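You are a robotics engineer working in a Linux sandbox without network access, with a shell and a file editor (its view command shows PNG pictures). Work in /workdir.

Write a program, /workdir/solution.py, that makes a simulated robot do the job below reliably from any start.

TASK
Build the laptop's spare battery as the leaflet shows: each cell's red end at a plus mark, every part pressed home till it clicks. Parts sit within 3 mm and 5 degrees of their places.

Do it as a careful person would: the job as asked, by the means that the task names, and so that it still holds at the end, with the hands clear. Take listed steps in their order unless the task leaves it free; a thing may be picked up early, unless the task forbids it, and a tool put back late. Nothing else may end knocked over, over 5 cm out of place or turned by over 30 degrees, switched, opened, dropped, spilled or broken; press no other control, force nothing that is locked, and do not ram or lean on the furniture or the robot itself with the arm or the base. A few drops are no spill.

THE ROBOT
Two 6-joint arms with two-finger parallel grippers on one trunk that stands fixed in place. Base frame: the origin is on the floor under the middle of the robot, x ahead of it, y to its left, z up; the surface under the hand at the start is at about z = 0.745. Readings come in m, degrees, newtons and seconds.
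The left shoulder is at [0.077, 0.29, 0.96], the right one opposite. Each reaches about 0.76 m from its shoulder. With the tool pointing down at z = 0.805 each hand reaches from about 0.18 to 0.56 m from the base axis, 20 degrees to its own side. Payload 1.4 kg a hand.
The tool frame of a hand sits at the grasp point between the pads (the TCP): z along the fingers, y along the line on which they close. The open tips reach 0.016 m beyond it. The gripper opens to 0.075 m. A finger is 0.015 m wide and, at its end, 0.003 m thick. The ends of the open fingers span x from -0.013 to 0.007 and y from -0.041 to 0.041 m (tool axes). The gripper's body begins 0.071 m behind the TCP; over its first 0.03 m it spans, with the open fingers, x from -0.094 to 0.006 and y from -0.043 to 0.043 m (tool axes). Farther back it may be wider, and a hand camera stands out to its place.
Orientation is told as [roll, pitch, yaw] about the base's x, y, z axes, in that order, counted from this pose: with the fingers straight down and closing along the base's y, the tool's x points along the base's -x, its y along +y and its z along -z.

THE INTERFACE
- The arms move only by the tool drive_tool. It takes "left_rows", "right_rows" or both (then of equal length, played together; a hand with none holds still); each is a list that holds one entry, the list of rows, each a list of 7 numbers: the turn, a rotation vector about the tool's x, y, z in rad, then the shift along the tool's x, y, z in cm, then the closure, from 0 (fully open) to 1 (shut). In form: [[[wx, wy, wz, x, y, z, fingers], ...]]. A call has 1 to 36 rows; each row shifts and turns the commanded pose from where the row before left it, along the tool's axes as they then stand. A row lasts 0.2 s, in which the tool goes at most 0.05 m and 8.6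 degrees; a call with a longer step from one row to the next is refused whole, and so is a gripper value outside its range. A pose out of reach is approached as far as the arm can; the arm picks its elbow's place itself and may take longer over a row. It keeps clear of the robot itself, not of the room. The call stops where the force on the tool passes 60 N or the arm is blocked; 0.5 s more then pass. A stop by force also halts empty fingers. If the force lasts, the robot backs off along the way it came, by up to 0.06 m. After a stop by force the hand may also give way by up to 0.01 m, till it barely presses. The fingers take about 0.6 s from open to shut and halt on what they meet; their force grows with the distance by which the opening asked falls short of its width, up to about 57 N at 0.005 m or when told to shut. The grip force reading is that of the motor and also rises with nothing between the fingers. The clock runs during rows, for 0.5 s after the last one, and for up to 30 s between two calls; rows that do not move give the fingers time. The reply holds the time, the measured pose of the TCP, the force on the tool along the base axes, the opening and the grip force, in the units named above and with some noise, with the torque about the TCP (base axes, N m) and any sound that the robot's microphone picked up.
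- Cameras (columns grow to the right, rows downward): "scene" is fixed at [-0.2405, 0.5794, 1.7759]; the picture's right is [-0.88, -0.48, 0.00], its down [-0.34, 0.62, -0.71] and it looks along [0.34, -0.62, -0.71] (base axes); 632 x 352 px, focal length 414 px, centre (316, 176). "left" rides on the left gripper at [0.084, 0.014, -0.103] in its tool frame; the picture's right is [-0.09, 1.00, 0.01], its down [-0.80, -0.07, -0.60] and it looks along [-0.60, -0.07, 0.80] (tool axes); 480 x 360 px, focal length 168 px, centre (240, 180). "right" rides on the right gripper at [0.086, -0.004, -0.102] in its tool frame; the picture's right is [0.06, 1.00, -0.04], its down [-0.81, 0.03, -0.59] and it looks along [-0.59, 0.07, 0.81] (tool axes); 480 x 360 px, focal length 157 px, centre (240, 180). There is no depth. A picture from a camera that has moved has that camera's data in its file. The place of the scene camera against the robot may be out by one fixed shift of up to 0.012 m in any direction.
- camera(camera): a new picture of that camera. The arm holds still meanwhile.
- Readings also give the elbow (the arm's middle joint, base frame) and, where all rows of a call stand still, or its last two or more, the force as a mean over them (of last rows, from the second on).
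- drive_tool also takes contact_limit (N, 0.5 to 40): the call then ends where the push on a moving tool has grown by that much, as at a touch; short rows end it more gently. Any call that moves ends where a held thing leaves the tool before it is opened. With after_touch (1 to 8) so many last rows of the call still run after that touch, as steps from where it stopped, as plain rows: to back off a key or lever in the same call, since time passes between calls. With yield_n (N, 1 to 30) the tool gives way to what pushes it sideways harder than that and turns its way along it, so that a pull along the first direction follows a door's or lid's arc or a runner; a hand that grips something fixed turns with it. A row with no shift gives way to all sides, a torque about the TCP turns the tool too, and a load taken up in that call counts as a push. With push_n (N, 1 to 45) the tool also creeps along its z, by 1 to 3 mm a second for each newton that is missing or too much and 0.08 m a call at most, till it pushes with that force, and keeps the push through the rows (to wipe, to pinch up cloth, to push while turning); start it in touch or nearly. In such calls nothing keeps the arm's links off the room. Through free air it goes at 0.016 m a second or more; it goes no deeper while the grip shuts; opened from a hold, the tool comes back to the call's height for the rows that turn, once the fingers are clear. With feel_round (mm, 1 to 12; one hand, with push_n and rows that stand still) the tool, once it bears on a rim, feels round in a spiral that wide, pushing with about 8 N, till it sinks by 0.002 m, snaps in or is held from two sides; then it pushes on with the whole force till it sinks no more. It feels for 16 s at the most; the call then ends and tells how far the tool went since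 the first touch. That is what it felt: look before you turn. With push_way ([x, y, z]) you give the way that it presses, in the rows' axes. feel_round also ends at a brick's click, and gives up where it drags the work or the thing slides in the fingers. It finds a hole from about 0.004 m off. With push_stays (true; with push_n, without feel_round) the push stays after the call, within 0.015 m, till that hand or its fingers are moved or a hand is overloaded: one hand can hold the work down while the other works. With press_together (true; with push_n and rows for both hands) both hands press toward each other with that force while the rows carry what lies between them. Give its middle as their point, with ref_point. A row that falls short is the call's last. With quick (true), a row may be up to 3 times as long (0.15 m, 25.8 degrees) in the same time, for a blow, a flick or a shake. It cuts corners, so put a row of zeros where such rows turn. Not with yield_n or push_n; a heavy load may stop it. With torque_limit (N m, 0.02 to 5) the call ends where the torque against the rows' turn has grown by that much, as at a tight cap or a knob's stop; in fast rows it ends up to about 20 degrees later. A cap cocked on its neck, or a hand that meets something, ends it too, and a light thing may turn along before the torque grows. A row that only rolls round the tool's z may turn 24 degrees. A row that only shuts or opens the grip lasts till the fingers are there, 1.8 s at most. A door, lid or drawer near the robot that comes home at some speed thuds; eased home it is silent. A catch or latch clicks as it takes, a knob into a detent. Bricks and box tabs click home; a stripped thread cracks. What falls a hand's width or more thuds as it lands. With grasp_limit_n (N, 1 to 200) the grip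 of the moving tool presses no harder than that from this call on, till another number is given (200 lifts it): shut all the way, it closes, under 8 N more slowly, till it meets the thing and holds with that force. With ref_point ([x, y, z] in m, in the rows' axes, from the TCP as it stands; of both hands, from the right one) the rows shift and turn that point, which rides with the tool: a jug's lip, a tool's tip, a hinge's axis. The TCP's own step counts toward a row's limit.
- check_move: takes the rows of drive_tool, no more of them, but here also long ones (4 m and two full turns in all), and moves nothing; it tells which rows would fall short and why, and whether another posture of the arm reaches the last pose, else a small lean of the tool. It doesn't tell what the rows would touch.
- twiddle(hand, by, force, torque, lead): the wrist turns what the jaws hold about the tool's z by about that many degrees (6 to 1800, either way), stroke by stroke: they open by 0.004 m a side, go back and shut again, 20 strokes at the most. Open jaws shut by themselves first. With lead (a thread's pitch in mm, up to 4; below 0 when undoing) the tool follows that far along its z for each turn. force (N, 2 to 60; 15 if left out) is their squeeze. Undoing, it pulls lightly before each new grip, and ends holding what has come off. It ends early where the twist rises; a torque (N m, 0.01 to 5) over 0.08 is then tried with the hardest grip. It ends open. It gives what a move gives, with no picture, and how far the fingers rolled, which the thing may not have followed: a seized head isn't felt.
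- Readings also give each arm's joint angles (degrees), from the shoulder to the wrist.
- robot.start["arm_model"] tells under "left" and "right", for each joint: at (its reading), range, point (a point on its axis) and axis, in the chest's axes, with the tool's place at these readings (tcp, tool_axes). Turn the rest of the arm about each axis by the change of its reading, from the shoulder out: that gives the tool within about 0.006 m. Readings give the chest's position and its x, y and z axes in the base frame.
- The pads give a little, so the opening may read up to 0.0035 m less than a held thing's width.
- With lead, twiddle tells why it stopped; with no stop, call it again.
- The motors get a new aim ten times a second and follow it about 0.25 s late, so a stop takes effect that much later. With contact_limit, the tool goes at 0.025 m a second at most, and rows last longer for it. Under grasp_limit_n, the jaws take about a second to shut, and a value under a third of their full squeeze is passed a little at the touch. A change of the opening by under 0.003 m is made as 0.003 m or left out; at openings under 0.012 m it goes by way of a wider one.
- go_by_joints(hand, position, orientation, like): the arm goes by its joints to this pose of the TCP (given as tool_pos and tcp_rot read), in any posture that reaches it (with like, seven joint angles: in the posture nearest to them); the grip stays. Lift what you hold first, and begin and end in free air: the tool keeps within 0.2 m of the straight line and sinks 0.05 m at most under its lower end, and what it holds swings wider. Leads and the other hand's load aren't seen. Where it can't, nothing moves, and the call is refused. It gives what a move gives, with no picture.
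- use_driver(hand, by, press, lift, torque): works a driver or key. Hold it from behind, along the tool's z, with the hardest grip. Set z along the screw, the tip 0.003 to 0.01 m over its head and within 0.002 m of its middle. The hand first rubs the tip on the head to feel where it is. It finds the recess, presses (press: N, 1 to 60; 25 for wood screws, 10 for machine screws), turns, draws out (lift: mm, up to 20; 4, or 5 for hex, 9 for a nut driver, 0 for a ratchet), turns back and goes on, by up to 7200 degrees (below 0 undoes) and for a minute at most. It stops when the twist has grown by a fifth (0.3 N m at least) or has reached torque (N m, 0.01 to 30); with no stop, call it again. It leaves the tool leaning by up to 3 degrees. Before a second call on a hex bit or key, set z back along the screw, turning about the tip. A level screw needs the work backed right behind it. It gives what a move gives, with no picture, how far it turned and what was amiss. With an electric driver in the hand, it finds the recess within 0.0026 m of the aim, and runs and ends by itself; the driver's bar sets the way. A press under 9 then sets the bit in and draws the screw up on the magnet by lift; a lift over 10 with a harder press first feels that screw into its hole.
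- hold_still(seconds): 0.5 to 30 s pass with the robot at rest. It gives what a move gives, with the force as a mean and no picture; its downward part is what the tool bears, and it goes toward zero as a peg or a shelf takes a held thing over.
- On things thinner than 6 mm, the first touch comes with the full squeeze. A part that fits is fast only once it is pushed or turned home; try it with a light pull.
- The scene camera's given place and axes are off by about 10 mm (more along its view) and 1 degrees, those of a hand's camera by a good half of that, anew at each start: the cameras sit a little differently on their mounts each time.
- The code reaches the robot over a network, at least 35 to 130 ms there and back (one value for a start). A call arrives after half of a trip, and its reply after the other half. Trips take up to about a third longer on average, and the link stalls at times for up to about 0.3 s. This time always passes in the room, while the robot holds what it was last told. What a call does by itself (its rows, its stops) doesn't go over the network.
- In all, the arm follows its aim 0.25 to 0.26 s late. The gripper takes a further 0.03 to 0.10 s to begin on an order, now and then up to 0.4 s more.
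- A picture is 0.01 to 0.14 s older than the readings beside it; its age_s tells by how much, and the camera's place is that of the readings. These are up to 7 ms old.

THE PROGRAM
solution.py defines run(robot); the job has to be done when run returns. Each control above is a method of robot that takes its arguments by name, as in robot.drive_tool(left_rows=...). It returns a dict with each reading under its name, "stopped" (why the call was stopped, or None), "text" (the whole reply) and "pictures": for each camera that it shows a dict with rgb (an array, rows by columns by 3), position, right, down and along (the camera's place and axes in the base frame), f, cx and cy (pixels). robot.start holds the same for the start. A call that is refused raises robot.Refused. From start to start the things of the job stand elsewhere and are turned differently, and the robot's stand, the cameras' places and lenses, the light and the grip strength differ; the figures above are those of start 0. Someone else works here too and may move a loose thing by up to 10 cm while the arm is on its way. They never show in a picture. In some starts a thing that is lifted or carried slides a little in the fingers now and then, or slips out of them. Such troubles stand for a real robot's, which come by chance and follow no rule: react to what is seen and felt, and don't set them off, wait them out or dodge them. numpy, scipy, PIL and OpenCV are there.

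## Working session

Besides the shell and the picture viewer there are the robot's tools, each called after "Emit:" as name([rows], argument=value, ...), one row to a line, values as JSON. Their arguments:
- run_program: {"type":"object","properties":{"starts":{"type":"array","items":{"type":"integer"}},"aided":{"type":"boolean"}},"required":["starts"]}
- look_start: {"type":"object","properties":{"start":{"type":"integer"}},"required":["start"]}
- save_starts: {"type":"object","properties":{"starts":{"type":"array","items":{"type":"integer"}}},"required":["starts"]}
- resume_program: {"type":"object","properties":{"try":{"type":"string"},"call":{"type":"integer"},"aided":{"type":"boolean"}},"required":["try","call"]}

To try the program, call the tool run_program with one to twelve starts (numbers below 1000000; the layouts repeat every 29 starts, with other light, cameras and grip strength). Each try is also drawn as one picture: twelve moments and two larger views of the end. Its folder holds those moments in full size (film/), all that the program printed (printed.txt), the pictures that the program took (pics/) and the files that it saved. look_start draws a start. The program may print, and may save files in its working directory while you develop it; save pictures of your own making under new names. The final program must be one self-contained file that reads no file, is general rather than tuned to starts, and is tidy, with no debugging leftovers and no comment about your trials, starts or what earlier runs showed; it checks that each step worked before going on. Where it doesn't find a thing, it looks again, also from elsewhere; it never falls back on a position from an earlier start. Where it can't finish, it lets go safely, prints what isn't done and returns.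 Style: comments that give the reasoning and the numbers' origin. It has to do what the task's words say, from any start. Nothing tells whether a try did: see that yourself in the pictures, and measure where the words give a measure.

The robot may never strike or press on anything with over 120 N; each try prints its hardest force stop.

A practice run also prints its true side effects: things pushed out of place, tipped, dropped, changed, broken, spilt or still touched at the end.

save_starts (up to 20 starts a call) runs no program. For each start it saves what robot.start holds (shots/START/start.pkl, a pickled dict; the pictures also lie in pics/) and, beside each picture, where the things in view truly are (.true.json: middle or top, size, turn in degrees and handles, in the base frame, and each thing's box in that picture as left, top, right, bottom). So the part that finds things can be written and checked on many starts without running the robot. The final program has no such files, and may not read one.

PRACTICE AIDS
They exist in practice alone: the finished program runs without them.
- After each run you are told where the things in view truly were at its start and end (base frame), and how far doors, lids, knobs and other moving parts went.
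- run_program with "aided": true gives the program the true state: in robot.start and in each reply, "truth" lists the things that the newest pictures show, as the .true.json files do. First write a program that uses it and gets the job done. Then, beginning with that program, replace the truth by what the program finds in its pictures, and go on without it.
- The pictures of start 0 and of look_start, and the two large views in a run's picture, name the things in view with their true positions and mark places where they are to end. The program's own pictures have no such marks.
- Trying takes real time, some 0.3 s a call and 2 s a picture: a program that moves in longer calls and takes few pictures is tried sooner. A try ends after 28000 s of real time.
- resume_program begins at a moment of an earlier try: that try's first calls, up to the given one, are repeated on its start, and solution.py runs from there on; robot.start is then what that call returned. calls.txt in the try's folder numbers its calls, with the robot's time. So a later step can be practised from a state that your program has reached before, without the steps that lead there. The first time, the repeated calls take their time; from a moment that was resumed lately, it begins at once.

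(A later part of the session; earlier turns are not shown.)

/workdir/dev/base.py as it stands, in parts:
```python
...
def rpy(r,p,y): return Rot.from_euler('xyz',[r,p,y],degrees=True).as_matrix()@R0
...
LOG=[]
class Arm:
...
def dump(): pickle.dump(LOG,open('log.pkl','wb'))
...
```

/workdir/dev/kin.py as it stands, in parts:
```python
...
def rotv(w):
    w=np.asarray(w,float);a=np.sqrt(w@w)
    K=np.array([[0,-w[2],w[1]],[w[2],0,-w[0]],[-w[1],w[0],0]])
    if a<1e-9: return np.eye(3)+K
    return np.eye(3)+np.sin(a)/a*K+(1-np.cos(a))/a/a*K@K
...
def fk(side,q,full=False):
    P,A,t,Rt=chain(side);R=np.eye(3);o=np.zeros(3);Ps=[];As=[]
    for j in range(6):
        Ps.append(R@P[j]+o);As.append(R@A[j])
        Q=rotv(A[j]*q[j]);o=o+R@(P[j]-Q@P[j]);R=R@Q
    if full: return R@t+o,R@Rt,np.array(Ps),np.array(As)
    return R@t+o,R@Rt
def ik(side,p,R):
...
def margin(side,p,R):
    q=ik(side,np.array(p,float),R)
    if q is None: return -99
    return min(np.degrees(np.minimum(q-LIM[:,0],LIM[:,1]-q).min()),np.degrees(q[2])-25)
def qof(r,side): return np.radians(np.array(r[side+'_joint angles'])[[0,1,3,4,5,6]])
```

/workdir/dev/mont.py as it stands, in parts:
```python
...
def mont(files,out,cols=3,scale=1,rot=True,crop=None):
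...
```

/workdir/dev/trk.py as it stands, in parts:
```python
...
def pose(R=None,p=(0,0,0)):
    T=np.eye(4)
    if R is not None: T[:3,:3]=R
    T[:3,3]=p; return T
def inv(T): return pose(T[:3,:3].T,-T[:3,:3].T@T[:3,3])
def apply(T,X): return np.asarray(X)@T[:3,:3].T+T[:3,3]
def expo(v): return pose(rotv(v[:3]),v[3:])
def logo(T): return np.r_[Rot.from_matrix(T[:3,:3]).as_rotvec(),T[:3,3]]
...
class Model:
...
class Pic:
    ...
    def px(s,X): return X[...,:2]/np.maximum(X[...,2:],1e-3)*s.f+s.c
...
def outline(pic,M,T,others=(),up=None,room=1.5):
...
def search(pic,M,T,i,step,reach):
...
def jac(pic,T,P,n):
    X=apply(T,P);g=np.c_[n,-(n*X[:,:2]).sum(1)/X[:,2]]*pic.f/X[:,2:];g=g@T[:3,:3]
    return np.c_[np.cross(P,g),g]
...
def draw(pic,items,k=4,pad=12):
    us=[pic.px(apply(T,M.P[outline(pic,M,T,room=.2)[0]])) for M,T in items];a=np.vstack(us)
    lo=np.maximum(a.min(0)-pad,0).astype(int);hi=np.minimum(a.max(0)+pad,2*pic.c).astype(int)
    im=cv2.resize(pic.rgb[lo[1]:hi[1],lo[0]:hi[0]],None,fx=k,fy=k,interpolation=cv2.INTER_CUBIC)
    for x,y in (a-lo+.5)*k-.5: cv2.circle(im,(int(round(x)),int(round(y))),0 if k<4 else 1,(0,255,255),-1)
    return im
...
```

View /workdir/v/a.png

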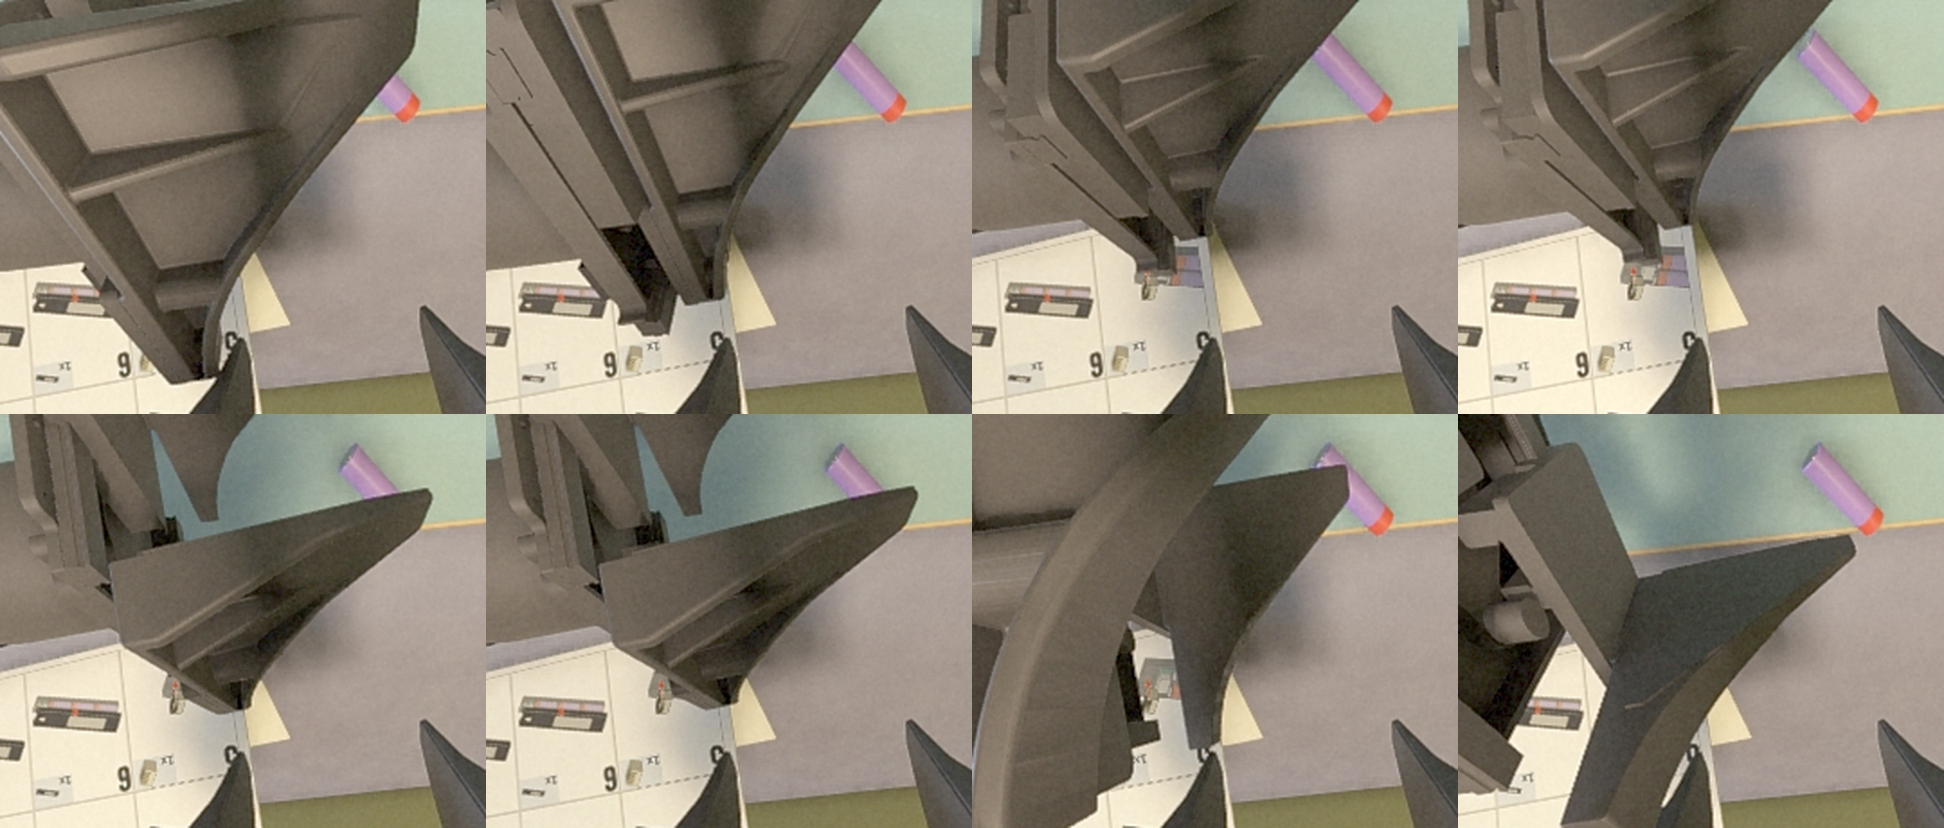

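View /workdir/v/b.png

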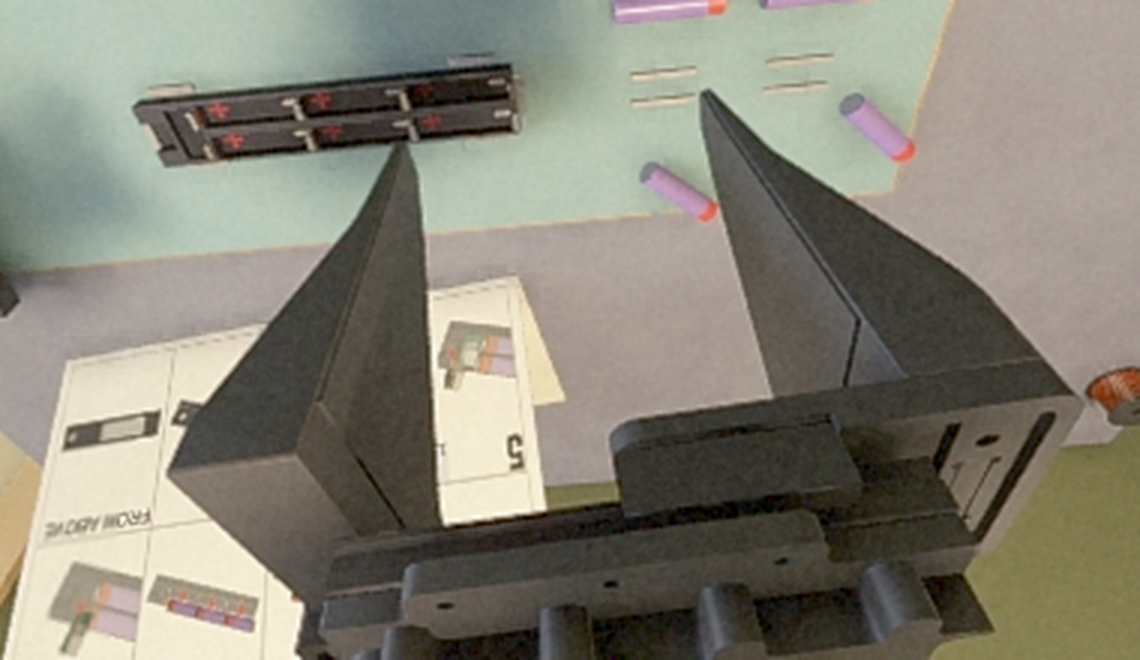

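```bash
cd /workdir; cat >> dev/trk.py <<'EOF'
def join(items):
    J=Model.__new__(Model)
    J.P=np.vstack([apply(T,M.P) for M,T in items]);J.D=np.vstack([M.D@T[:3,:3].T for M,T in items]);J.N=np.vstack([M.N@T[:3,:3].T for M,T in items])
    J.planes=[p@inv(T) for M,T in items for p in M.planes];J.mat=[m for M,T in items for m in M.mat];J.verts=[apply(T,v) for M,T in items for v in M.verts]
    return J
EOF
cat > dev/t7.py <<'EOF'
import os;os.environ['OPENBLAS_NUM_THREADS']='1'
import pickle
from dev.fitm import *
from dev.kin import *
from dev.base import rpy
from dev.mont import mont
np.set_printoptions(suppress=True,linewidth=200,precision=2)
Z=[16,13,4,-8,-22,-36,-50]
F=dict(zt=16,zf=16)
for k,(xo,t,xf) in enumerate(zip([3,4,4,4,4,4,4],[2,3,5,8,11,18,25],[-3,-5,-10,-17,-26,-36,-48])): F.update({f'xo{k}':xo,f't{k}':t,f'xf{k}':xf})
def fsol(d,s=1):
    ring=[[(d[f'xo{k}']+1,0,z if k else d['zt']),(d[f'xo{k}'],s*d[f't{k}'],z if k else d['zt']),(d[f'xf{k}']+1,s*1.5,z if k else d['zf']),(d[f'xf{k}'],0,z if k else d['zf'])] for k,z in enumerate(Z)]
    return [(np.array(a+b,float),'finger') for a,b in zip(ring,ring[1:])]
G={}
for v in pickle.load(open('dev/cal.pkl','rb')):
    h=v['side'];G.setdefault((v['start'],h),[]).append((v['pic'],v['r'][h+'_grip_width'],inv(v['pic'].told)@pose(rpy(*v['r'][h+'_tcp_rot']),v['r'][h+'_tool_pos'])))
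for s in range(20):
    d=pickle.load(open(f'shots/{s}/start.pkl','rb'))
    for h in('left','right'):
        pic=Pic(d['pictures'][h]);G.setdefault((s,h),[]).append((pic,d[h+'_grip_width'],inv(pic.told)@pose(rpy(*d[h+'_tcp_rot']),d[h+'_tool_pos'])))
T0={k:v[0][2] for k,v in G.items()};T=dict(T0);keys=list(F);F0=dict(F)
sg=np.array([.006]*3+[.004]*3)
for rd,reach in enumerate((9,9,6,6,4,4,3,3,2,2,2,2,1.5,1.5)):
    Ms=[Model(fsol(F,s),1.2) for s in(1,-1)]
    dP=np.array([np.vstack([(Model(fsol({**F,k:F[k]+.01},s),like=M).P-M.P)/.01 for s,M in zip((1,-1),Ms)]) for k in keys]);n=len(keys)
    pw=np.array([10 if k[0]=='z' else .1 for k in keys]);H=np.diag(pw+.3);g=pw*[F0[k]-F[k] for k in keys];qs=[];back={}
    for key,vs in G.items():
        A=np.zeros((6+n,6+n));b=np.zeros(6+n);vs=vs[-13:]
        for pic,w,_ in vs:
            pic.im=pic.rgb.astype('f4');M=join([(Ms[0],pose(None,[0,w/2,0])),(Ms[1],pose(None,[0,-w/2,0]))])
            i,step,dens,mats=outline(pic,M,T[key],room=1.);k=(mats==0).any(1)&(M.P[i,2]>-.047)&(pic.px(apply(T[key],M.P[i]))[:,1]<pic.px(apply(T[key],np.array([[0,0,-.058]])))[0,1]);i=i[k]
            ok,u,nn,ww=search(pic,M,T[key],i,step[k],reach);X=apply(T[key],M.P[i]);r=((u-pic.px(X))*nn).sum(1);ww=ww*dens[k]/(1+(r/reach/.35)**2);pic.im=None
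            J=np.c_[jac(pic,np.eye(4),X,nn),np.einsum('knj,nj->nk',dP[:,i],jac(pic,T[key],M.P[i],nn)[:,3:])]
            A+=(J*ww[:,None]).T@J;b+=J.T@(ww*r);qs.append((ok&(abs(r)<.6)).mean())
        A[:6,:6]+=np.diag(sg**-2);b[:6]-=logo(T[key]@inv(T0[key]))/sg**2
        S=np.linalg.solve(A[:6,:6],np.c_[A[:6,6:],b[:6]]);H+=A[6:,6:]-A[6:,:6]@S[:,:-1];g+=b[6:]-A[6:,:6]@S[:,-1];back[key]=S
    x=np.linalg.solve(H,g)
    for key,S in back.items(): T[key]=expo(S[:,-1]-S[:,:-1]@x)@T[key]
    for k,d in zip(keys,x): F[k]=round(float(F[k]+d),2)
    print(rd,np.mean(qs).round(2),abs(x).max().round(2),end='; ')
print(F)
E={k:logo(T0[k]@inv(T[k]))*([57.3]*3+[1e3]*3) for k in G}
for k in list(G)[:8]: print(k,E[k])
print(np.mean(list(E.values()),0),np.std(list(E.values()),0),np.linalg.norm(np.array(list(E.values()))[:,3:],axis=1))
ims=[]
for k in list(G)[:6]:
    pic,w,_=G[k][len(ims)];ims.append(draw(pic,[(join([(Ms[0],pose(None,[0,w/2,0])),(Ms[1],pose(None,[0,-w/2,0]))]),T[k])],3))
mont(ims,'v/a.png',3,1,rot=False);pickle.dump((F,T),open('dev/fing.pkl','wb'))
EOF
time python3 -m dev.t7
```

```text
0 0.1 4.89; 1 0.43 2.42; 2 0.68 1.01; 3 0.72 1.29; 4 0.73 0.83; 5 0.73 0.64; 6 0.73 0.36; 7 0.73 0.21; 8 0.73 0.16; 9 0.73 0.27; 10 0.74 0.19; 11 0.73 0.15; 12 0.73 0.15; 13 0.74 0.12; {'zt': 16.41, 'zf': 16.51, 'xo0': 3.63, 't0': 1.81, 'xf0': -4.6, 'xo1': 7.62, 't1': 1.96, 'xf1': -8.03, 'xo2': 6.33, 't2': 4.57, 'xf2': -16.15, 'xo3': 5.74, 't3': 6.9, 'xf3': -23.92, 'xo4': 7.32, 't4': 10.76, 'xf4': -32.81, 'xo5': 6.58, 't5': 17.49, 'xf5': -41.69, 'xo6': 6.9, 't6': 22.99, 'xf6': -50.14}
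(0, 'right') [-0.05 -0.27  0.01  3.46 -4.31  6.23]
(0, 'left') [-0.4   0.42  0.13 -1.87 -2.84 -0.05]
(6, 'right') [ 0.55 -0.32  0.12 -2.79  1.85 -0.53]
(6, 'left') [-0.42  0.13 -0.1  -4.18 -2.35 -4.83]
(3, 'right') [ 0.52  0.16 -0.87 -3.39 -0.87  3.98]
(3, 'left') [ 0.02  0.19 -0.21  3.49 -4.14  1.99]
(7, 'right') [ 0.15 -0.02 -0.27 -1.2  -6.16 11.81]
(7, 'left') [-0.2   0.02 -0.11 -3.04  3.15  0.03]
[ 0.06  0.03 -0.09  0.33 -2.02  1.52] [0.23 0.18 0.31 3.1  2.63 6.63] [ 8.33  3.4   3.39  6.8   5.3   5.76 13.37  4.38  6.84 11.68 15.18 10.87  7.07  3.67  4.93  7.2   2.73  6.43  8.83  1.85  5.81  5.69  9.92 13.09  4.04  6.79  7.69  4.4   6.49 10.34  5.21 10.55  1.72
 10.93  7.04 10.97  8.39  9.85 15.56  3.71]
real	0m12.820s
user	0m12.278s
sys	0m0.347s
```

View /workdir/v/a.png

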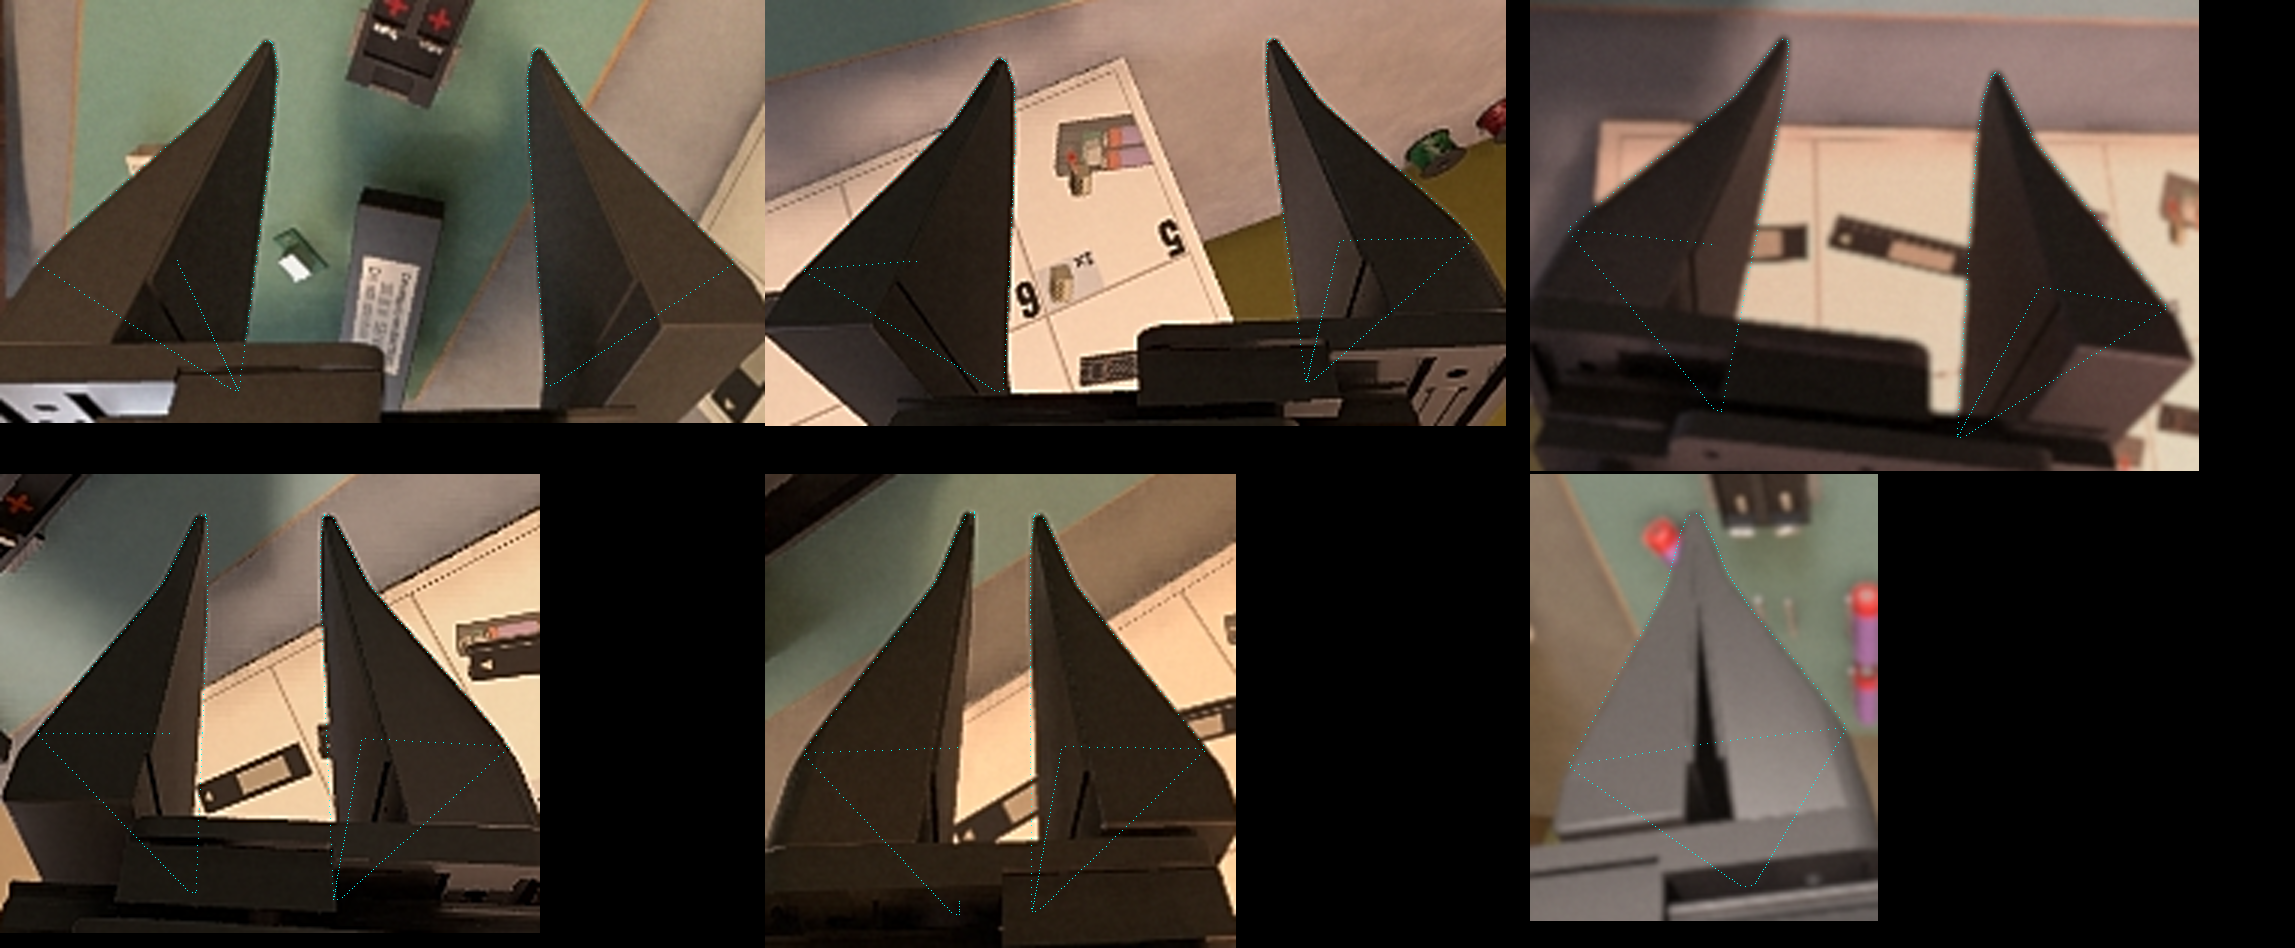

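```bash
cd /workdir; cat > dev/t8.py <<'EOF'
from dev.base import *
from dev.kin import *
np.set_printoptions(suppress=True,linewidth=200,precision=2,sign=' ',floatmode='fixed')
L=[l for l in pickle.load(open('runs/003_start0/log.pkl','rb')) if l[0]=='go' and l[2] in('zero','step')]
pq=pc=None
for l in L[2:30]:
    qc=np.degrees(ik('right',l[3],l[4]));q=np.degrees(ik('right',np.array(l[5]['right_tool_pos']),rpy(*l[5]['right_tcp_rot'])))
    if pq is not None: print(qc-pc,q-pq,qc-q)
    pq,pc=q,qc
for s in (0,6,3,7):
  for h in('left','right'):
    L=[l for l in pickle.load(open(f'runs/004_start{s}/log.pkl','rb')) if l[0]=='go' and l[1]==h];E=[];S=[]
    for a,l in zip(L,L[1:]):
        qc=np.degrees(ik(h,l[3],l[4]));q=np.degrees(ik(h,np.array(l[5][h+'_tool_pos']),rpy(*l[5][h+'_tcp_rot'])))
        qp=np.degrees(ik(h,l[3]*.9+a[3]*.1,l[4]@rotv(.1*Rot.from_matrix(l[4].T@a[4]).as_rotvec())))
        E.append(qc-q);S.append(qc-qp)
    E=np.array(E);S=np.array(S)
    P=np.array([[E[S[:,j]>.2,j].mean(),E[S[:,j]<-.2,j].mean(),E[S[:,j]>.2,j].std()/2+E[S[:,j]<-.2,j].std()/2] for j in range(6)])
    print(s,h,'half',(P[:,0]-P[:,1])/2,'bias',(P[:,0]+P[:,1])/2,'sd',P[:,2])
EOF
python3 -m dev.t8
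```

```text
[-0.05  0.20 -0.33  0.13  0.00 -0.05] [-0.02  0.18 -0.28  0.09 -0.00 -0.02] [-0.48  0.31 -0.25  0.01  0.19 -0.28]
[-0.05  0.20 -0.33  0.13  0.00 -0.05] [-0.11  0.19 -0.37  0.17 -0.00 -0.01] [-0.42  0.32 -0.22 -0.03  0.19 -0.32]
[-0.05  0.20 -0.33  0.13  0.00 -0.05] [ 0.01  0.15 -0.44  0.29  0.00  0.01] [-0.48  0.37 -0.10 -0.19  0.19 -0.38]
[-0.05  0.20 -0.33  0.13  0.00 -0.05] [-0.12  0.27 -0.39  0.12 -0.00 -0.02] [-0.41  0.30 -0.05 -0.18  0.19 -0.41]
[-0.05  0.20 -0.33  0.13  0.00 -0.05] [ 0.04  0.23 -0.31  0.08  0.00  0.04] [-0.49  0.27 -0.07 -0.13  0.19 -0.49]
[-0.05  0.20 -0.34  0.13  0.00 -0.05] [-0.15 -0.04  0.09 -0.05 -0.00 -0.05] [-0.40  0.51 -0.49  0.05  0.19 -0.50]
[ 0.05 -0.20  0.34 -0.13  0.00  0.05] [ 0.00  0.00  0.00  0.00  0.00  0.00] [-0.35  0.31 -0.16 -0.08  0.19 -0.45]
[ 0.05 -0.20  0.33 -0.13  0.00  0.05] [ 0.06 -0.02  0.00  0.01  0.00  0.06] [-0.36  0.13  0.17 -0.23  0.19 -0.46]
[ 0.05 -0.20  0.33 -0.13  0.00  0.05] [ 0.02  0.03  0.20 -0.01  0.02  0.02] [-0.33 -0.11  0.31 -0.35  0.17 -0.43]
[ 0.05 -0.20  0.33 -0.13  0.00  0.05] [ 0.05 -0.06  0.45 -0.07 -0.02 -0.06] [-0.33 -0.25  0.19 -0.41  0.18 -0.33]
[ 0.05 -0.20  0.33 -0.13  0.00  0.05] [-0.01  0.00  0.09 -0.09  0.00 -0.01] [-0.27 -0.45  0.43 -0.45  0.18 -0.27]
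[ 0.05 -0.20  0.33 -0.13  0.00  0.05] [ 0.07 -0.19  0.38 -0.10 -0.04  0.07] [-0.30 -0.46  0.38 -0.48  0.22 -0.29]
[ 0.13  0.08 -0.13  0.05  0.00  0.13] [ 0.11 -0.00  0.07 -0.07 -0.00  0.21] [-0.28 -0.38  0.18 -0.36  0.22 -0.38]
[ 0.13  0.08 -0.13  0.05  0.00  0.13] [-0.03 -0.02  0.03 -0.01  0.00 -0.03] [-0.12 -0.29  0.03 -0.29  0.22 -0.22]
[ 0.13  0.08 -0.13  0.05  0.00  0.13] [ 0.22 -0.00 -0.07  0.07 -0.00  0.22] [-0.21 -0.21 -0.04 -0.31  0.23 -0.31]
[ 0.13  0.08 -0.13  0.05  0.00  0.13] [-0.01  0.02 -0.09  0.06  0.00 -0.01] [-0.08 -0.15 -0.08 -0.32  0.23 -0.17]
[ 0.13  0.08 -0.13  0.05  0.00  0.13] [ 0.23  0.04 -0.04 -0.00 -0.00  0.23] [-0.18 -0.11 -0.18 -0.27  0.23 -0.28]
[ 0.13  0.08 -0.13  0.05  0.00  0.13] [ 0.17 -0.04 -0.29  0.01  0.02  0.17] [-0.22  0.01 -0.02 -0.23  0.21 -0.32]
[-0.13 -0.08  0.13 -0.05  0.00 -0.13] [-0.17 -0.04  0.07 -0.12  0.04 -0.07] [-0.18 -0.03  0.04 -0.16  0.17 -0.38]
[-0.13 -0.08  0.13 -0.05  0.00 -0.13] [-0.04  0.00  0.02 -0.02  0.00 -0.04] [-0.26 -0.12  0.16 -0.19  0.17 -0.46]
[-0.13 -0.08  0.13 -0.05  0.00 -0.13] [-0.04 -0.03  0.03  0.00 -0.00  0.06] [-0.35 -0.17  0.26 -0.24  0.17 -0.65]
[-0.13 -0.08  0.13 -0.05  0.00 -0.13] [-0.05 -0.00  0.09  0.00 -0.04 -0.05] [-0.44 -0.25  0.30 -0.30  0.21 -0.74]
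[-0.13 -0.08  0.13 -0.05  0.00 -0.13] [-0.06  0.02 -0.00 -0.01  0.00 -0.06] [-0.50 -0.34  0.43 -0.33  0.21 -0.80]
[-0.13 -0.08  0.13 -0.05  0.00 -0.13] [-0.10 -0.03  0.34 -0.08  0.02 -0.10] [-0.53 -0.38  0.22 -0.30  0.19 -0.83]
[ 0.00 -0.07 -0.12  0.19  0.00 -0.00] [-0.09 -0.15  0.10  0.05  0.00 -0.09] [-0.44 -0.31  0.01 -0.16  0.19 -0.74]
[ 0.00 -0.07 -0.12  0.19  0.00  0.00] [ 0.04  0.00 -0.01  0.00 -0.00  0.04] [-0.48 -0.39 -0.11  0.03  0.19 -0.78]
[ 0.00 -0.07 -0.12  0.19  0.00 -0.00] [-0.08 -0.05 -0.10  0.37  0.02 -0.08] [-0.40 -0.41 -0.12 -0.15  0.17 -0.70]
0 left half [ 0.13  0.36  0.26  0.15  0.25  0.21] bias [ 0.07  0.00  0.06 -0.18  0.02  0.05] sd [ 0.10  0.28  0.38  0.32  0.14  0.15]
0 right half [ 0.16  0.38  0.39  0.25  0.24  0.21] bias [ 0.02  0.07 -0.16 -0.08  0.03 -0.17] sd [ 0.17  0.24  0.42  0.27  0.15  0.22]
6 left half [ 0.12  0.43  0.33  0.17  0.33  0.17] bias [ 0.01  0.13 -0.25  0.21 -0.09 -0.01] sd [ 0.12  0.29  0.37  0.24  0.16  0.19]
6 right half [ 0.11  0.36  0.24  0.20  0.25  0.20] bias [-0.03 -0.11  0.05  0.00  0.09 -0.16] sd [ 0.12  0.28  0.41  0.28  0.12  0.17]
3 left half [ 0.11  0.33  0.22  0.23  0.28  0.24] bias [ 0.03  0.05 -0.08 -0.06  0.02  0.03] sd [ 0.10  0.27  0.48  0.33  0.14  0.15]
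3 right half [ 0.12  0.39  0.33  0.27  0.23  0.21] bias [ 0.43 -0.12 -0.39 -0.59 -0.33  0.26] sd [ 0.07  0.23  0.54  0.37  0.17  0.16]
7 left half [ 0.04  0.48  0.42  0.32  0.17  0.26] bias [ 0.02  0.04 -0.19  0.18  0.07 -0.02] sd [ 0.14  0.44  0.73  0.51  0.10  0.17]
7 right half [ 0.08  0.34  0.26  0.16  0.19  0.25] bias [ 0.08  0.10 -0.30  0.09 -0.03  0.12] sd [ 0.16  0.22  0.32  0.25  0.13  0.25]
```

```bash
cd /workdir; cat > dev/e5.py <<'EOF'
def run(robot):
    try: main(robot)
    finally: dump()
def main(robot):
    LOG.append(('start','','',None,None,robot.start))
    L=Arm(robot,'left');R=Arm(robot,'right')
    T={t['name']:t for t in robot.start['truth'][::-1]}
    rng=np.random.default_rng(1)
    def go(A,*a,**k):
        r=A.go(*a,**k)
        ex=[l for l in r['text'].split('\n') if 'reach' in l or 'short' in l]
        if ex: print('   ',ex); A.cp=A.p.copy();A.cR=A.R.copy()
        return r
    go(L,[0.3,0.42,1.0],rpy(0,0,0))
    last=0
    for A,name in ((R,'guard board'),(R,'battery connector'),(R,'battery lid'),(L,'battery cell')):
        c=np.array(T[name]['centre'])
        if A is L: last=0
        for i in range(12):
            for k in range(5000):
                yaw=rng.uniform(-130,130)
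                if abs(yaw-last)>130: continue
                Q=rpy(rng.uniform(-10,10),rng.uniform(-25,10),yaw)
                p=c+[rng.uniform(-.05,.05),rng.uniform(-.05,.05),.05]-Q[:,0]*[1,1,0]*rng.uniform(0.01,.08)
                cam=p+Q@[.083,0,-.1]; v=Q.T@(c-cam); zc=v@[-.6,0,.8]
                if cam[0]<.2 or zc<0.05 or abs(v[1])/zc>.8 or not -0.6<(v@[-.8,0,-.6])/zc<-0.15: continue
                if margin(A.side,p,Q)>4 and all(margin(A.side,A.cp+(p-A.cp)*t,A.cR@rotv(Rot.from_matrix(A.cR.T@Q).as_rotvec()*t))>2 for t in np.linspace(0,1,8)): break
            else: continue
            last=yaw
            go(A,p,Q,still=2); A.pic(name)
    c=np.array(T['battery shell']['centre'])+[-.1,-.05,0]
    Q=rpy(0,0,45)
    go(R,c+[0,0,.06],rpy(0,0,0));go(R,c+[0,0,.06],Q)
    for i in range(4):
        go(R,c+[0,0,.04],tag='rep');go(R,c+[0,0.005,.06],tag='up')
    for i in range(3):
        go(R,c+[0,0,.04],tag='repslow',n=8);go(R,c+[0,0.005,.06],tag='up')
    q=ik('right',R.cp,R.cR)
    for j in range(6):
        for d in [.5]+[.06]*5+[-.1]*(5 if j==0 else 11):
            q[j]+=np.radians(d);go(R,*fk('right',q),tag=f'j{j}')
    go(R,c+[0,0,.03],Q,g=1,still=3)
    for i in range(16):
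        r=go(R,R.cp-[0,0,.004],tag='press',still=2)
        if r['stopped']: print(r['text'][-400:]);break
    R.pic('pressed')
    go(R,c+[0,0,.03],Q,still=2,tag='free')
    r=go(R,c+[0,0,-.02],Q,n=10,tag='touch',contact_limit=4);print(r['stopped'])
    go(R,R.cp+[0,0,.02],Q,n=2,tag='after')
    r=go(R,R.cp,Q,n=20,tag='push',push_n=15);print(r['text'][-500:])
    go(R,R.cp+[0,0,.03],Q,n=2,tag='after')
EOF
cat dev/base.py dev/kin.py dev/e5.py > solution.py
```

```text
(no output)
```

Emit:
run_program(starts=[0,3], aided=true)

```text
start 0: the program ran to its end; ended at 243 s after 232 calls; force stops 0; side effects: none; picture: runs/006_start0/film.png
truly, at the start (base frame, m): battery cell middle [0.326, 0.294, 0.765], turned 86.0 degrees; battery cell middle [0.411, 0.298, 0.765], turned 105.0 degrees; battery cell middle [0.522, 0.273, 0.765], turned -19.0 degrees; battery cell middle [0.319, 0.205, 0.765], turned 86.0 degrees; battery cell middle [0.403, 0.188, 0.765], turned -115.0 degrees; battery cell middle [0.489, 0.172, 0.765], turned 0.0 degrees; guard board middle [0.375, -0.304, 0.764], turned 49.0 degrees; battery connector middle [0.265, -0.253, 0.763], turned 106.0 degrees; battery lid middle [0.447, -0.357, 0.765], turned -84.0 degrees; battery shell middle [0.414, -0.024, 0.769], turned -94.0 degrees; teal battery work board middle [0.375, -0.024, 0.753], turned -94.0 degrees; battery leaflet middle [0.715, -0.085, 0.878], turned -85.0 degrees
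truly, at the end (base frame, m): battery cell middle [0.326, 0.294, 0.765], turned 86.0 degrees; battery cell middle [0.41, 0.298, 0.765], turned 105.0 degrees; battery cell middle [0.523, 0.274, 0.765], turned -19.0 degrees; battery cell middle [0.319, 0.205, 0.765], turned 86.0 degrees; battery cell middle [0.402, 0.188, 0.765], turned -115.0 degrees; guard board middle [0.375, -0.304, 0.764], turned 49.0 degrees; battery connector middle [0.265, -0.253, 0.763], turned 104.0 degrees; battery lid middle [0.447, -0.357, 0.765], turned -84.0 degrees; teal battery work board middle [0.375, -0.024, 0.753], turned -94.0 degrees; battery shell middle [0.414, -0.024, 0.769], turned -94.0 degrees; battery leaflet middle [0.715, -0.085, 0.878], turned -85.0 degrees
    ["right hand out of reach, approached as far as the arm can: row 9 (row 9: the arm would meet the robot's body; short by 0.007 m and 6.0 degrees)"]
    ["right hand out of reach, approached as far as the arm can: row 1 (row 1: the arm would meet the robot's body; short by 0.012 m and 7.0 degrees)"]
    ["right hand out of reach, approached as far as the arm can: row 3 (row 3: the arm would meet the robot's body; short by 0.005 m and 8.0 degrees)"]
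stopped in row 7 (right hand): the force on the tool changed by as much as was asked; the commanded pose now lies on the row's line, as far along as the tool got
os: [0.3104, -0.0716, 0.773]
right_tcp_rot: [0.1, 0.1, 45.4]
right_contact_force: [-0.8, -1.9, 17.5]
right_mean force: [-1.09, -0.92, 11.19]
right_moment: [-0.03, 0.0, -0.02]
right_grip_width: 0.0
right_grasp_force: 43.7
right_joint angles: [42.7, 38.3, 0.0, 103.1, 38.8, 89.9, -2.7]
right_elbow: [0.1951, -0.1761, 1.1669]
right joints allow a turn about the tool's z of: [120.0, -120.0]
chest position: [-0.0001, 0.0002, 0.9599]
chest axes: [[1.0, 0.0, 0.0002], [0.0, 1.0, 0.0], [-0.0002, 0.0, 1.0]]

start 3: the program ran to its end; ended at 241 s after 232 calls; force stops 0; side effects: bp board is still touched; picture: runs/006_start3/film.png
truly, at the start (base frame, m): battery cell middle [0.374, 0.355, 0.764], turned 70.0 degrees; battery cell middle [0.477, 0.35, 0.764], turned -93.0 degrees; battery cell middle [0.572, 0.353, 0.764], turned -75.0 degrees; battery cell middle [0.361, 0.225, 0.764], turned 81.0 degrees; battery cell middle [0.473, 0.265, 0.764], turned -93.0 degrees; battery cell middle [0.575, 0.194, 0.764], turned -71.0 degrees; guard board middle [0.335, -0.288, 0.763], turned -21.0 degrees; battery connector middle [0.358, -0.229, 0.762], turned -67.0 degrees; battery lid middle [0.529, -0.218, 0.764], turned -103.0 degrees; teal battery work board middle [0.477, 0.05, 0.752], turned -93.0 degrees; battery shell middle [0.515, 0.045, 0.766], turned -93.0 degrees
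truly, at the end (base frame, m): battery cell middle [0.375, 0.355, 0.764], turned 70.0 degrees; battery cell middle [0.477, 0.35, 0.764], turned -93.0 degrees; battery cell middle [0.574, 0.354, 0.764], turned -75.0 degrees; battery cell middle [0.363, 0.225, 0.764], turned 81.0 degrees; battery cell middle [0.473, 0.265, 0.764], turned -93.0 degrees; battery cell middle [0.576, 0.195, 0.764], turned -71.0 degrees; guard board middle [0.335, -0.288, 0.762], turned -21.0 degrees; battery connector middle [0.358, -0.229, 0.762], turned -110.0 degrees; battery lid middle [0.529, -0.218, 0.764], turned -103.0 degrees; teal battery work board middle [0.477, 0.05, 0.752], turned -93.0 degrees; battery shell middle [0.515, 0.045, 0.766], turned -93.0 degrees; battery leaflet middle [0.826, 0.071, 0.877], turned -92.0 degrees
stopped in row 7 (right hand): the force on the tool changed by as much as was asked; the commanded pose now lies on the row's line, as far along as the tool got
_pos: [0.4142, -0.0048, 0.7692]
right_tcp_rot: [-0.3, -0.6, 45.1]
right_contact_force: [-3.0, -2.9, 14.0]
right_mean force: [-1.31, -0.86, 8.75]
right_moment: [0.09, -0.06, -0.01]
right_grip_width: 0.0
right_grasp_force: 45.5
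right_joint angles: [40.3, 64.4, 0.0, 54.0, 60.9, 90.3, -4.7]
right_elbow: [0.2571, -0.133, 1.0739]
right joints allow a turn about the tool's z of: [120.0, -110.0]
chest position: [-0.0002, 0.0, 0.9599]
chest axes: [[1.0, 0.0, 0.0002], [0.0, 1.0, 0.0], [-0.0002, 0.0, 1.0]]
```

```bash
cd /workdir; cat > dev/t8.py <<'EOF'
from dev.base import *
from dev.kin import *
np.set_printoptions(suppress=True,linewidth=200,precision=2)
for s in (0,3):
    L=[l for l in pickle.load(open(f'runs/006_start{s}/log.pkl','rb')) if l[0]=='go' and l[1]=='right']
    pos=lambda l:np.array(l[5]['right_tool_pos'])
    for t in('rep','repslow'): print(t,*[((pos(l)-l[3])*1e3).round(1) for l in L if l[2]==t])
    for j in range(6):
        o=[]
        for a,l in zip(L,L[1:]):
            if l[2]!=f'j{j}':continue
            p,R,P,A=fk('right',qof(l[5],'right'),True);v=np.cross(A[j],p-P[j]);o.append(np.degrees((pos(l)-pos(a))@v/(v@v)))
        print(j,np.array(o))
    for l in [l for l in L if l[2]=='press'][3::2]+[l for l in L if l[2] in('free','touch','after','push')]:
        q=qof(l[5],'right');p,R,P,A=fk('right',q,True);F=np.array(l[5]['right_contact_force']);tau=np.cross(A,p-P)@F+A@l[5]['right_moment']
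        print(l[2],l[3][2].round(3),(pos(l)*1e3).round(1),F,np.degrees(q-ik('right',l[3],l[4])).round(1),tau.round(1))
EOF
python3 -m dev.t8
```

```text
rep [-0.9  0.4  1.3] [-2.2  2.6  2.2] [-2.3  3.   1.4] [-3.1  2.3  3.6]
repslow [-2.7  2.1  2. ] [-2.2  2.5  1.9] [-1.6  3.4  1.7]
0 [ 0.6  -0.01  0.14  0.11  0.    0.    0.   -0.01 -0.08  0.01 -0.15]
1 [ 0.09 -0.03 -0.02  0.02  0.01  0.04 -0.03  0.    0.03 -0.21 -0.02  0.06  0.   -0.13  0.06  0.01 -0.31]
2 [ 0.26  0.17  0.02 -0.01  0.04  0.21  0.01 -0.21 -0.2  -0.14 -0.09 -0.08  0.04 -0.1  -0.27 -0.15 -0.28]
3 [ 0.58  0.    0.08  0.42  0.02  0.    0.    0.   -0.    0.   -0.32 -0.02  0.   -0.28 -0.   -0.11 -0.24]
4 [ 0.21  0.15  0.02  0.15  0.17  0.19 -0.05 -0.15  0.   -0.07 -0.05 -0.25  0.07  0.   -0.17  0.    0.05]
5 [ 2.03 -0.83  0.    0.    0.    0.55 -0.28  0.    0.    0.    0.   -0.18  0.    0.    0.    0.    0.  ]
press 0.783 [310.2 -71.5 784.3] [-0.2  0.3  0.2] [ 0.7 -0.4  0.3  0.1 -0.1  0.3] [ 0.1 -0.1 -0.   0.  -0.1  0.1]
press 0.775 [310.3 -71.5 776.7] [-0.1 -0.1  0.5] [ 0.7 -0.3  0.2  0.2 -0.1  0.3] [-0.  -0.2 -0.1  0.   0.   0. ]
press 0.767 [310.8 -70.9 773.7] [ 0.4 -0.3  3.4] [ 0.7 -1.1 -0.1  1.  -0.1  0.3] [-0.2 -1.  -0.5  0.2  0.1 -0. ]
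press 0.759 [310.7 -70.8 773.4] [-0.9 -0.3  6.2] [ 0.8 -2.1 -0.4  2.3 -0.1  0.3] [ 0.2 -1.8 -0.6  0.5 -0.1 -0. ]
press 0.751 [310.6 -70.7 773. ] [-0.3 -0.3 11.6] [ 0.8 -3.2 -0.6  3.7 -0.1  0.4] [-0.  -3.6 -1.6  0.6  0.   0. ]
press 0.743 [310.5 -70.7 772.8] [-1.3 -1.8 17. ] [ 0.8 -4.3 -0.8  5.1  0.   0.4] [-0.1 -4.9 -1.7  1.4  0.1 -0. ]
press 0.735 [310.3 -70.6 772.5] [-2.8 -3.  21.8] [ 0.8 -5.4 -0.9  6.3  0.   0.4] [-0.1 -6.2 -1.8  2.   0.1  0. ]
free 0.799 [304.7 -76.5 794.6] [-1.4  0.9 -0.7] [ 0.7  0.1  1.4 -0.2 -0.1  0.3] [ 0.5  0.3  0.3  0.1 -0.2  0.1]
touch 0.749 [309.7 -72.6 774.7] [-0.6 -0.2  1.2] [ 0.6 -3.7 -0.7  4.8 -0.1  0.2] [ 0.1 -0.3  0.   0.2 -0.   0. ]
after 0.769 [308.1 -74.2 789.4] [-1.4  0.7 -0.6] [ 0.6 -2.8 -0.6  4.2 -0.1  0.2] [ 0.5  0.3  0.3  0.1 -0.2  0.1]
push 0.769 [310.4 -71.6 773. ] [-0.8 -1.9 17.5] [ 0.7 -0.6  0.   0.8 -0.1  0.3] [-0.3 -5.2 -2.   1.3  0.2 -0. ]
after 0.799 [310.  -73.  774.5] [-1.5  0.2 -1.9] [ 0.6  3.1  1.6 -4.2 -0.1  0.1] [ 0.3  0.7  0.6  0.1 -0.2  0.1]
rep [ 2.8 -2.5  2.7] [-1.1 -2.1 -3.5] [-0.9 -2.1 -2.6] [-1.2 -2.3 -3.5]
repslow [-0.7 -1.1 -2.4] [ 0.3 -0.5 -1.7] [-0.6 -0.5 -2.1]
0 [ 0.53 -0.01  0.06  0.04  0.02 -0.02  0.   -0.03 -0.01 -0.05 -0.03]
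1 [ 0.91  0.03 -0.07 -0.15 -0.02  0.    0.   -0.13 -0.01  0.41 -0.03 -0.45 -0.15 -0.29  0.24  0.18 -0.02]
2 [ 0.32 -0.29  0.02  0.    0.44 -0.1   0.   -0.54 -0.13  0.04 -0.12 -0.1   0.44 -0.   -0.51 -0.09  0.06]
3 [ 0.4   0.05  0.43 -0.12  0.    0.    0.   -0.21 -0.08 -0.1  -0.05 -0.05 -0.44  0.05 -0.1   0.   -0.17]
4 [ 0.38 -0.07  0.    0.1   0.05  0.    0.02  0.    0.56 -0.58  0.    0.   -0.09 -0.28  0.03  0.   -0.22]
5 [ 1.2  -0.64  0.    0.    0.    0.    0.    0.    0.    0.    0.    0.   -0.09  0.   -0.83  0.37 -1.2 ]
press 0.78 [413.4  -3.7 782.5] [ 0.5  0.4 -0.2] [ 0.3 -1.2  1.6 -1.   0.3  0.2] [ 0.  -0.  -0.1 -0.2 -0.  -0. ]
press 0.772 [413.7  -5.3 774.8] [-1.5  0.1  0. ] [ 0.1 -1.1  1.6 -0.8  0.3  0.1] [ 0.5  0.2  0.3  0.2 -0.2  0.1]
press 0.764 [414.1  -4.9 771.8] [-1.1  1.2  2.1] [ 0.1 -1.5  1.2 -0.1  0.3  0.1] [ 0.8 -0.9 -0.4  0.1 -0.2  0.1]
press 0.756 [414.2  -4.9 771.1] [ 0.4 -0.2  5.3] [ 0.2 -2.2  0.7  1.   0.3  0.1] [-0.2 -2.4 -1.2  0.1  0.1  0. ]
press 0.748 [414.2  -4.9 770.7] [-0.2  0.1  7.2] [ 0.2 -2.9  0.4  2.1  0.3  0.1] [ 0.1 -3.2 -1.5  0.3 -0.  -0. ]
press 0.74 [414.1  -4.8 770.2] [0.1 0.5 9.1] [ 0.2 -3.7  0.1  3.1  0.3  0.1] [ 0.1 -4.1 -2.   0.3 -0.   0. ]
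press 0.732 [414.1  -4.8 769.7] [-1.1 -0.8 12.2] [ 0.2 -4.5 -0.1  4.1  0.3  0.1] [ 0.  -5.1 -2.1  0.8  0.   0. ]
free 0.796 [410.1  -8.1 787.7] [-1.6 -0.3 -1.8] [ 0.2  0.1  2.  -1.1  0.3  0.1] [ 0.4  1.   0.7  0.2 -0.1  0. ]
touch 0.746 [413.4  -3.8 772.3] [-2.8 -2.3  1.1] [ 0.3 -3.4  0.5  2.4  0.3  0.1] [ 0.   0.2  0.9  0.9 -0.   0. ]
after 0.766 [410.2  -7.4 785.8] [ 4.   3.4 -1.4] [ 0.2 -2.5  0.5  2.5  0.3  0.1] [ 0.1 -0.3 -1.3 -1.3  0.  -0.1]
push 0.766 [414.2  -4.8 769.2] [-3.  -2.9 14. ] [ 0.1 -1.4  1.9 -1.2  0.3  0.1] [-0.2 -5.5 -1.7  1.5  0.1  0. ]
after 0.796 [411.9  -6.1 770.9] [-4.8 -3.6  6.5] [ 0.2  0.8  4.4 -5.1  0.3  0.1] [ 0.2 -1.7  0.5  1.7 -0.   0. ]
```

```bash
cd /workdir; cat > dev/t2.py <<'EOF'
import pickle, numpy as np, cv2
from dev.mont import *
from dev.trk import *
ims=[]
for name,k in (('guard board',26),('battery connector',20),('battery cell',40)):
  for s in (0,3):
    L=pickle.load(open(f'runs/006_start{s}/log.pkl','rb'))
    c=[t for t in L[0][5]['truth'] if t['name']==name][0]['centre']
    for l in [l for l in L if l[0]=='pic' and l[2]==name][:8 if k<40 else 4]:
        p=Pic(l[5]['pictures'][l[1]]);X=apply(inv(p.told),np.array([c]));u=p.px(X)[0];r=int((k+6)*1e-3*p.f/X[0,2])
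        ims.append(cv2.resize(cv2.getRectSubPix(p.rgb,(2*r,2*r),tuple(u.round()+.5))[::-1,::-1],(240,240),interpolation=cv2.INTER_CUBIC))
mont(ims,'v/a.png',8,1,rot=False)
EOF
python3 -m dev.t2
```

```text
(no output)
```

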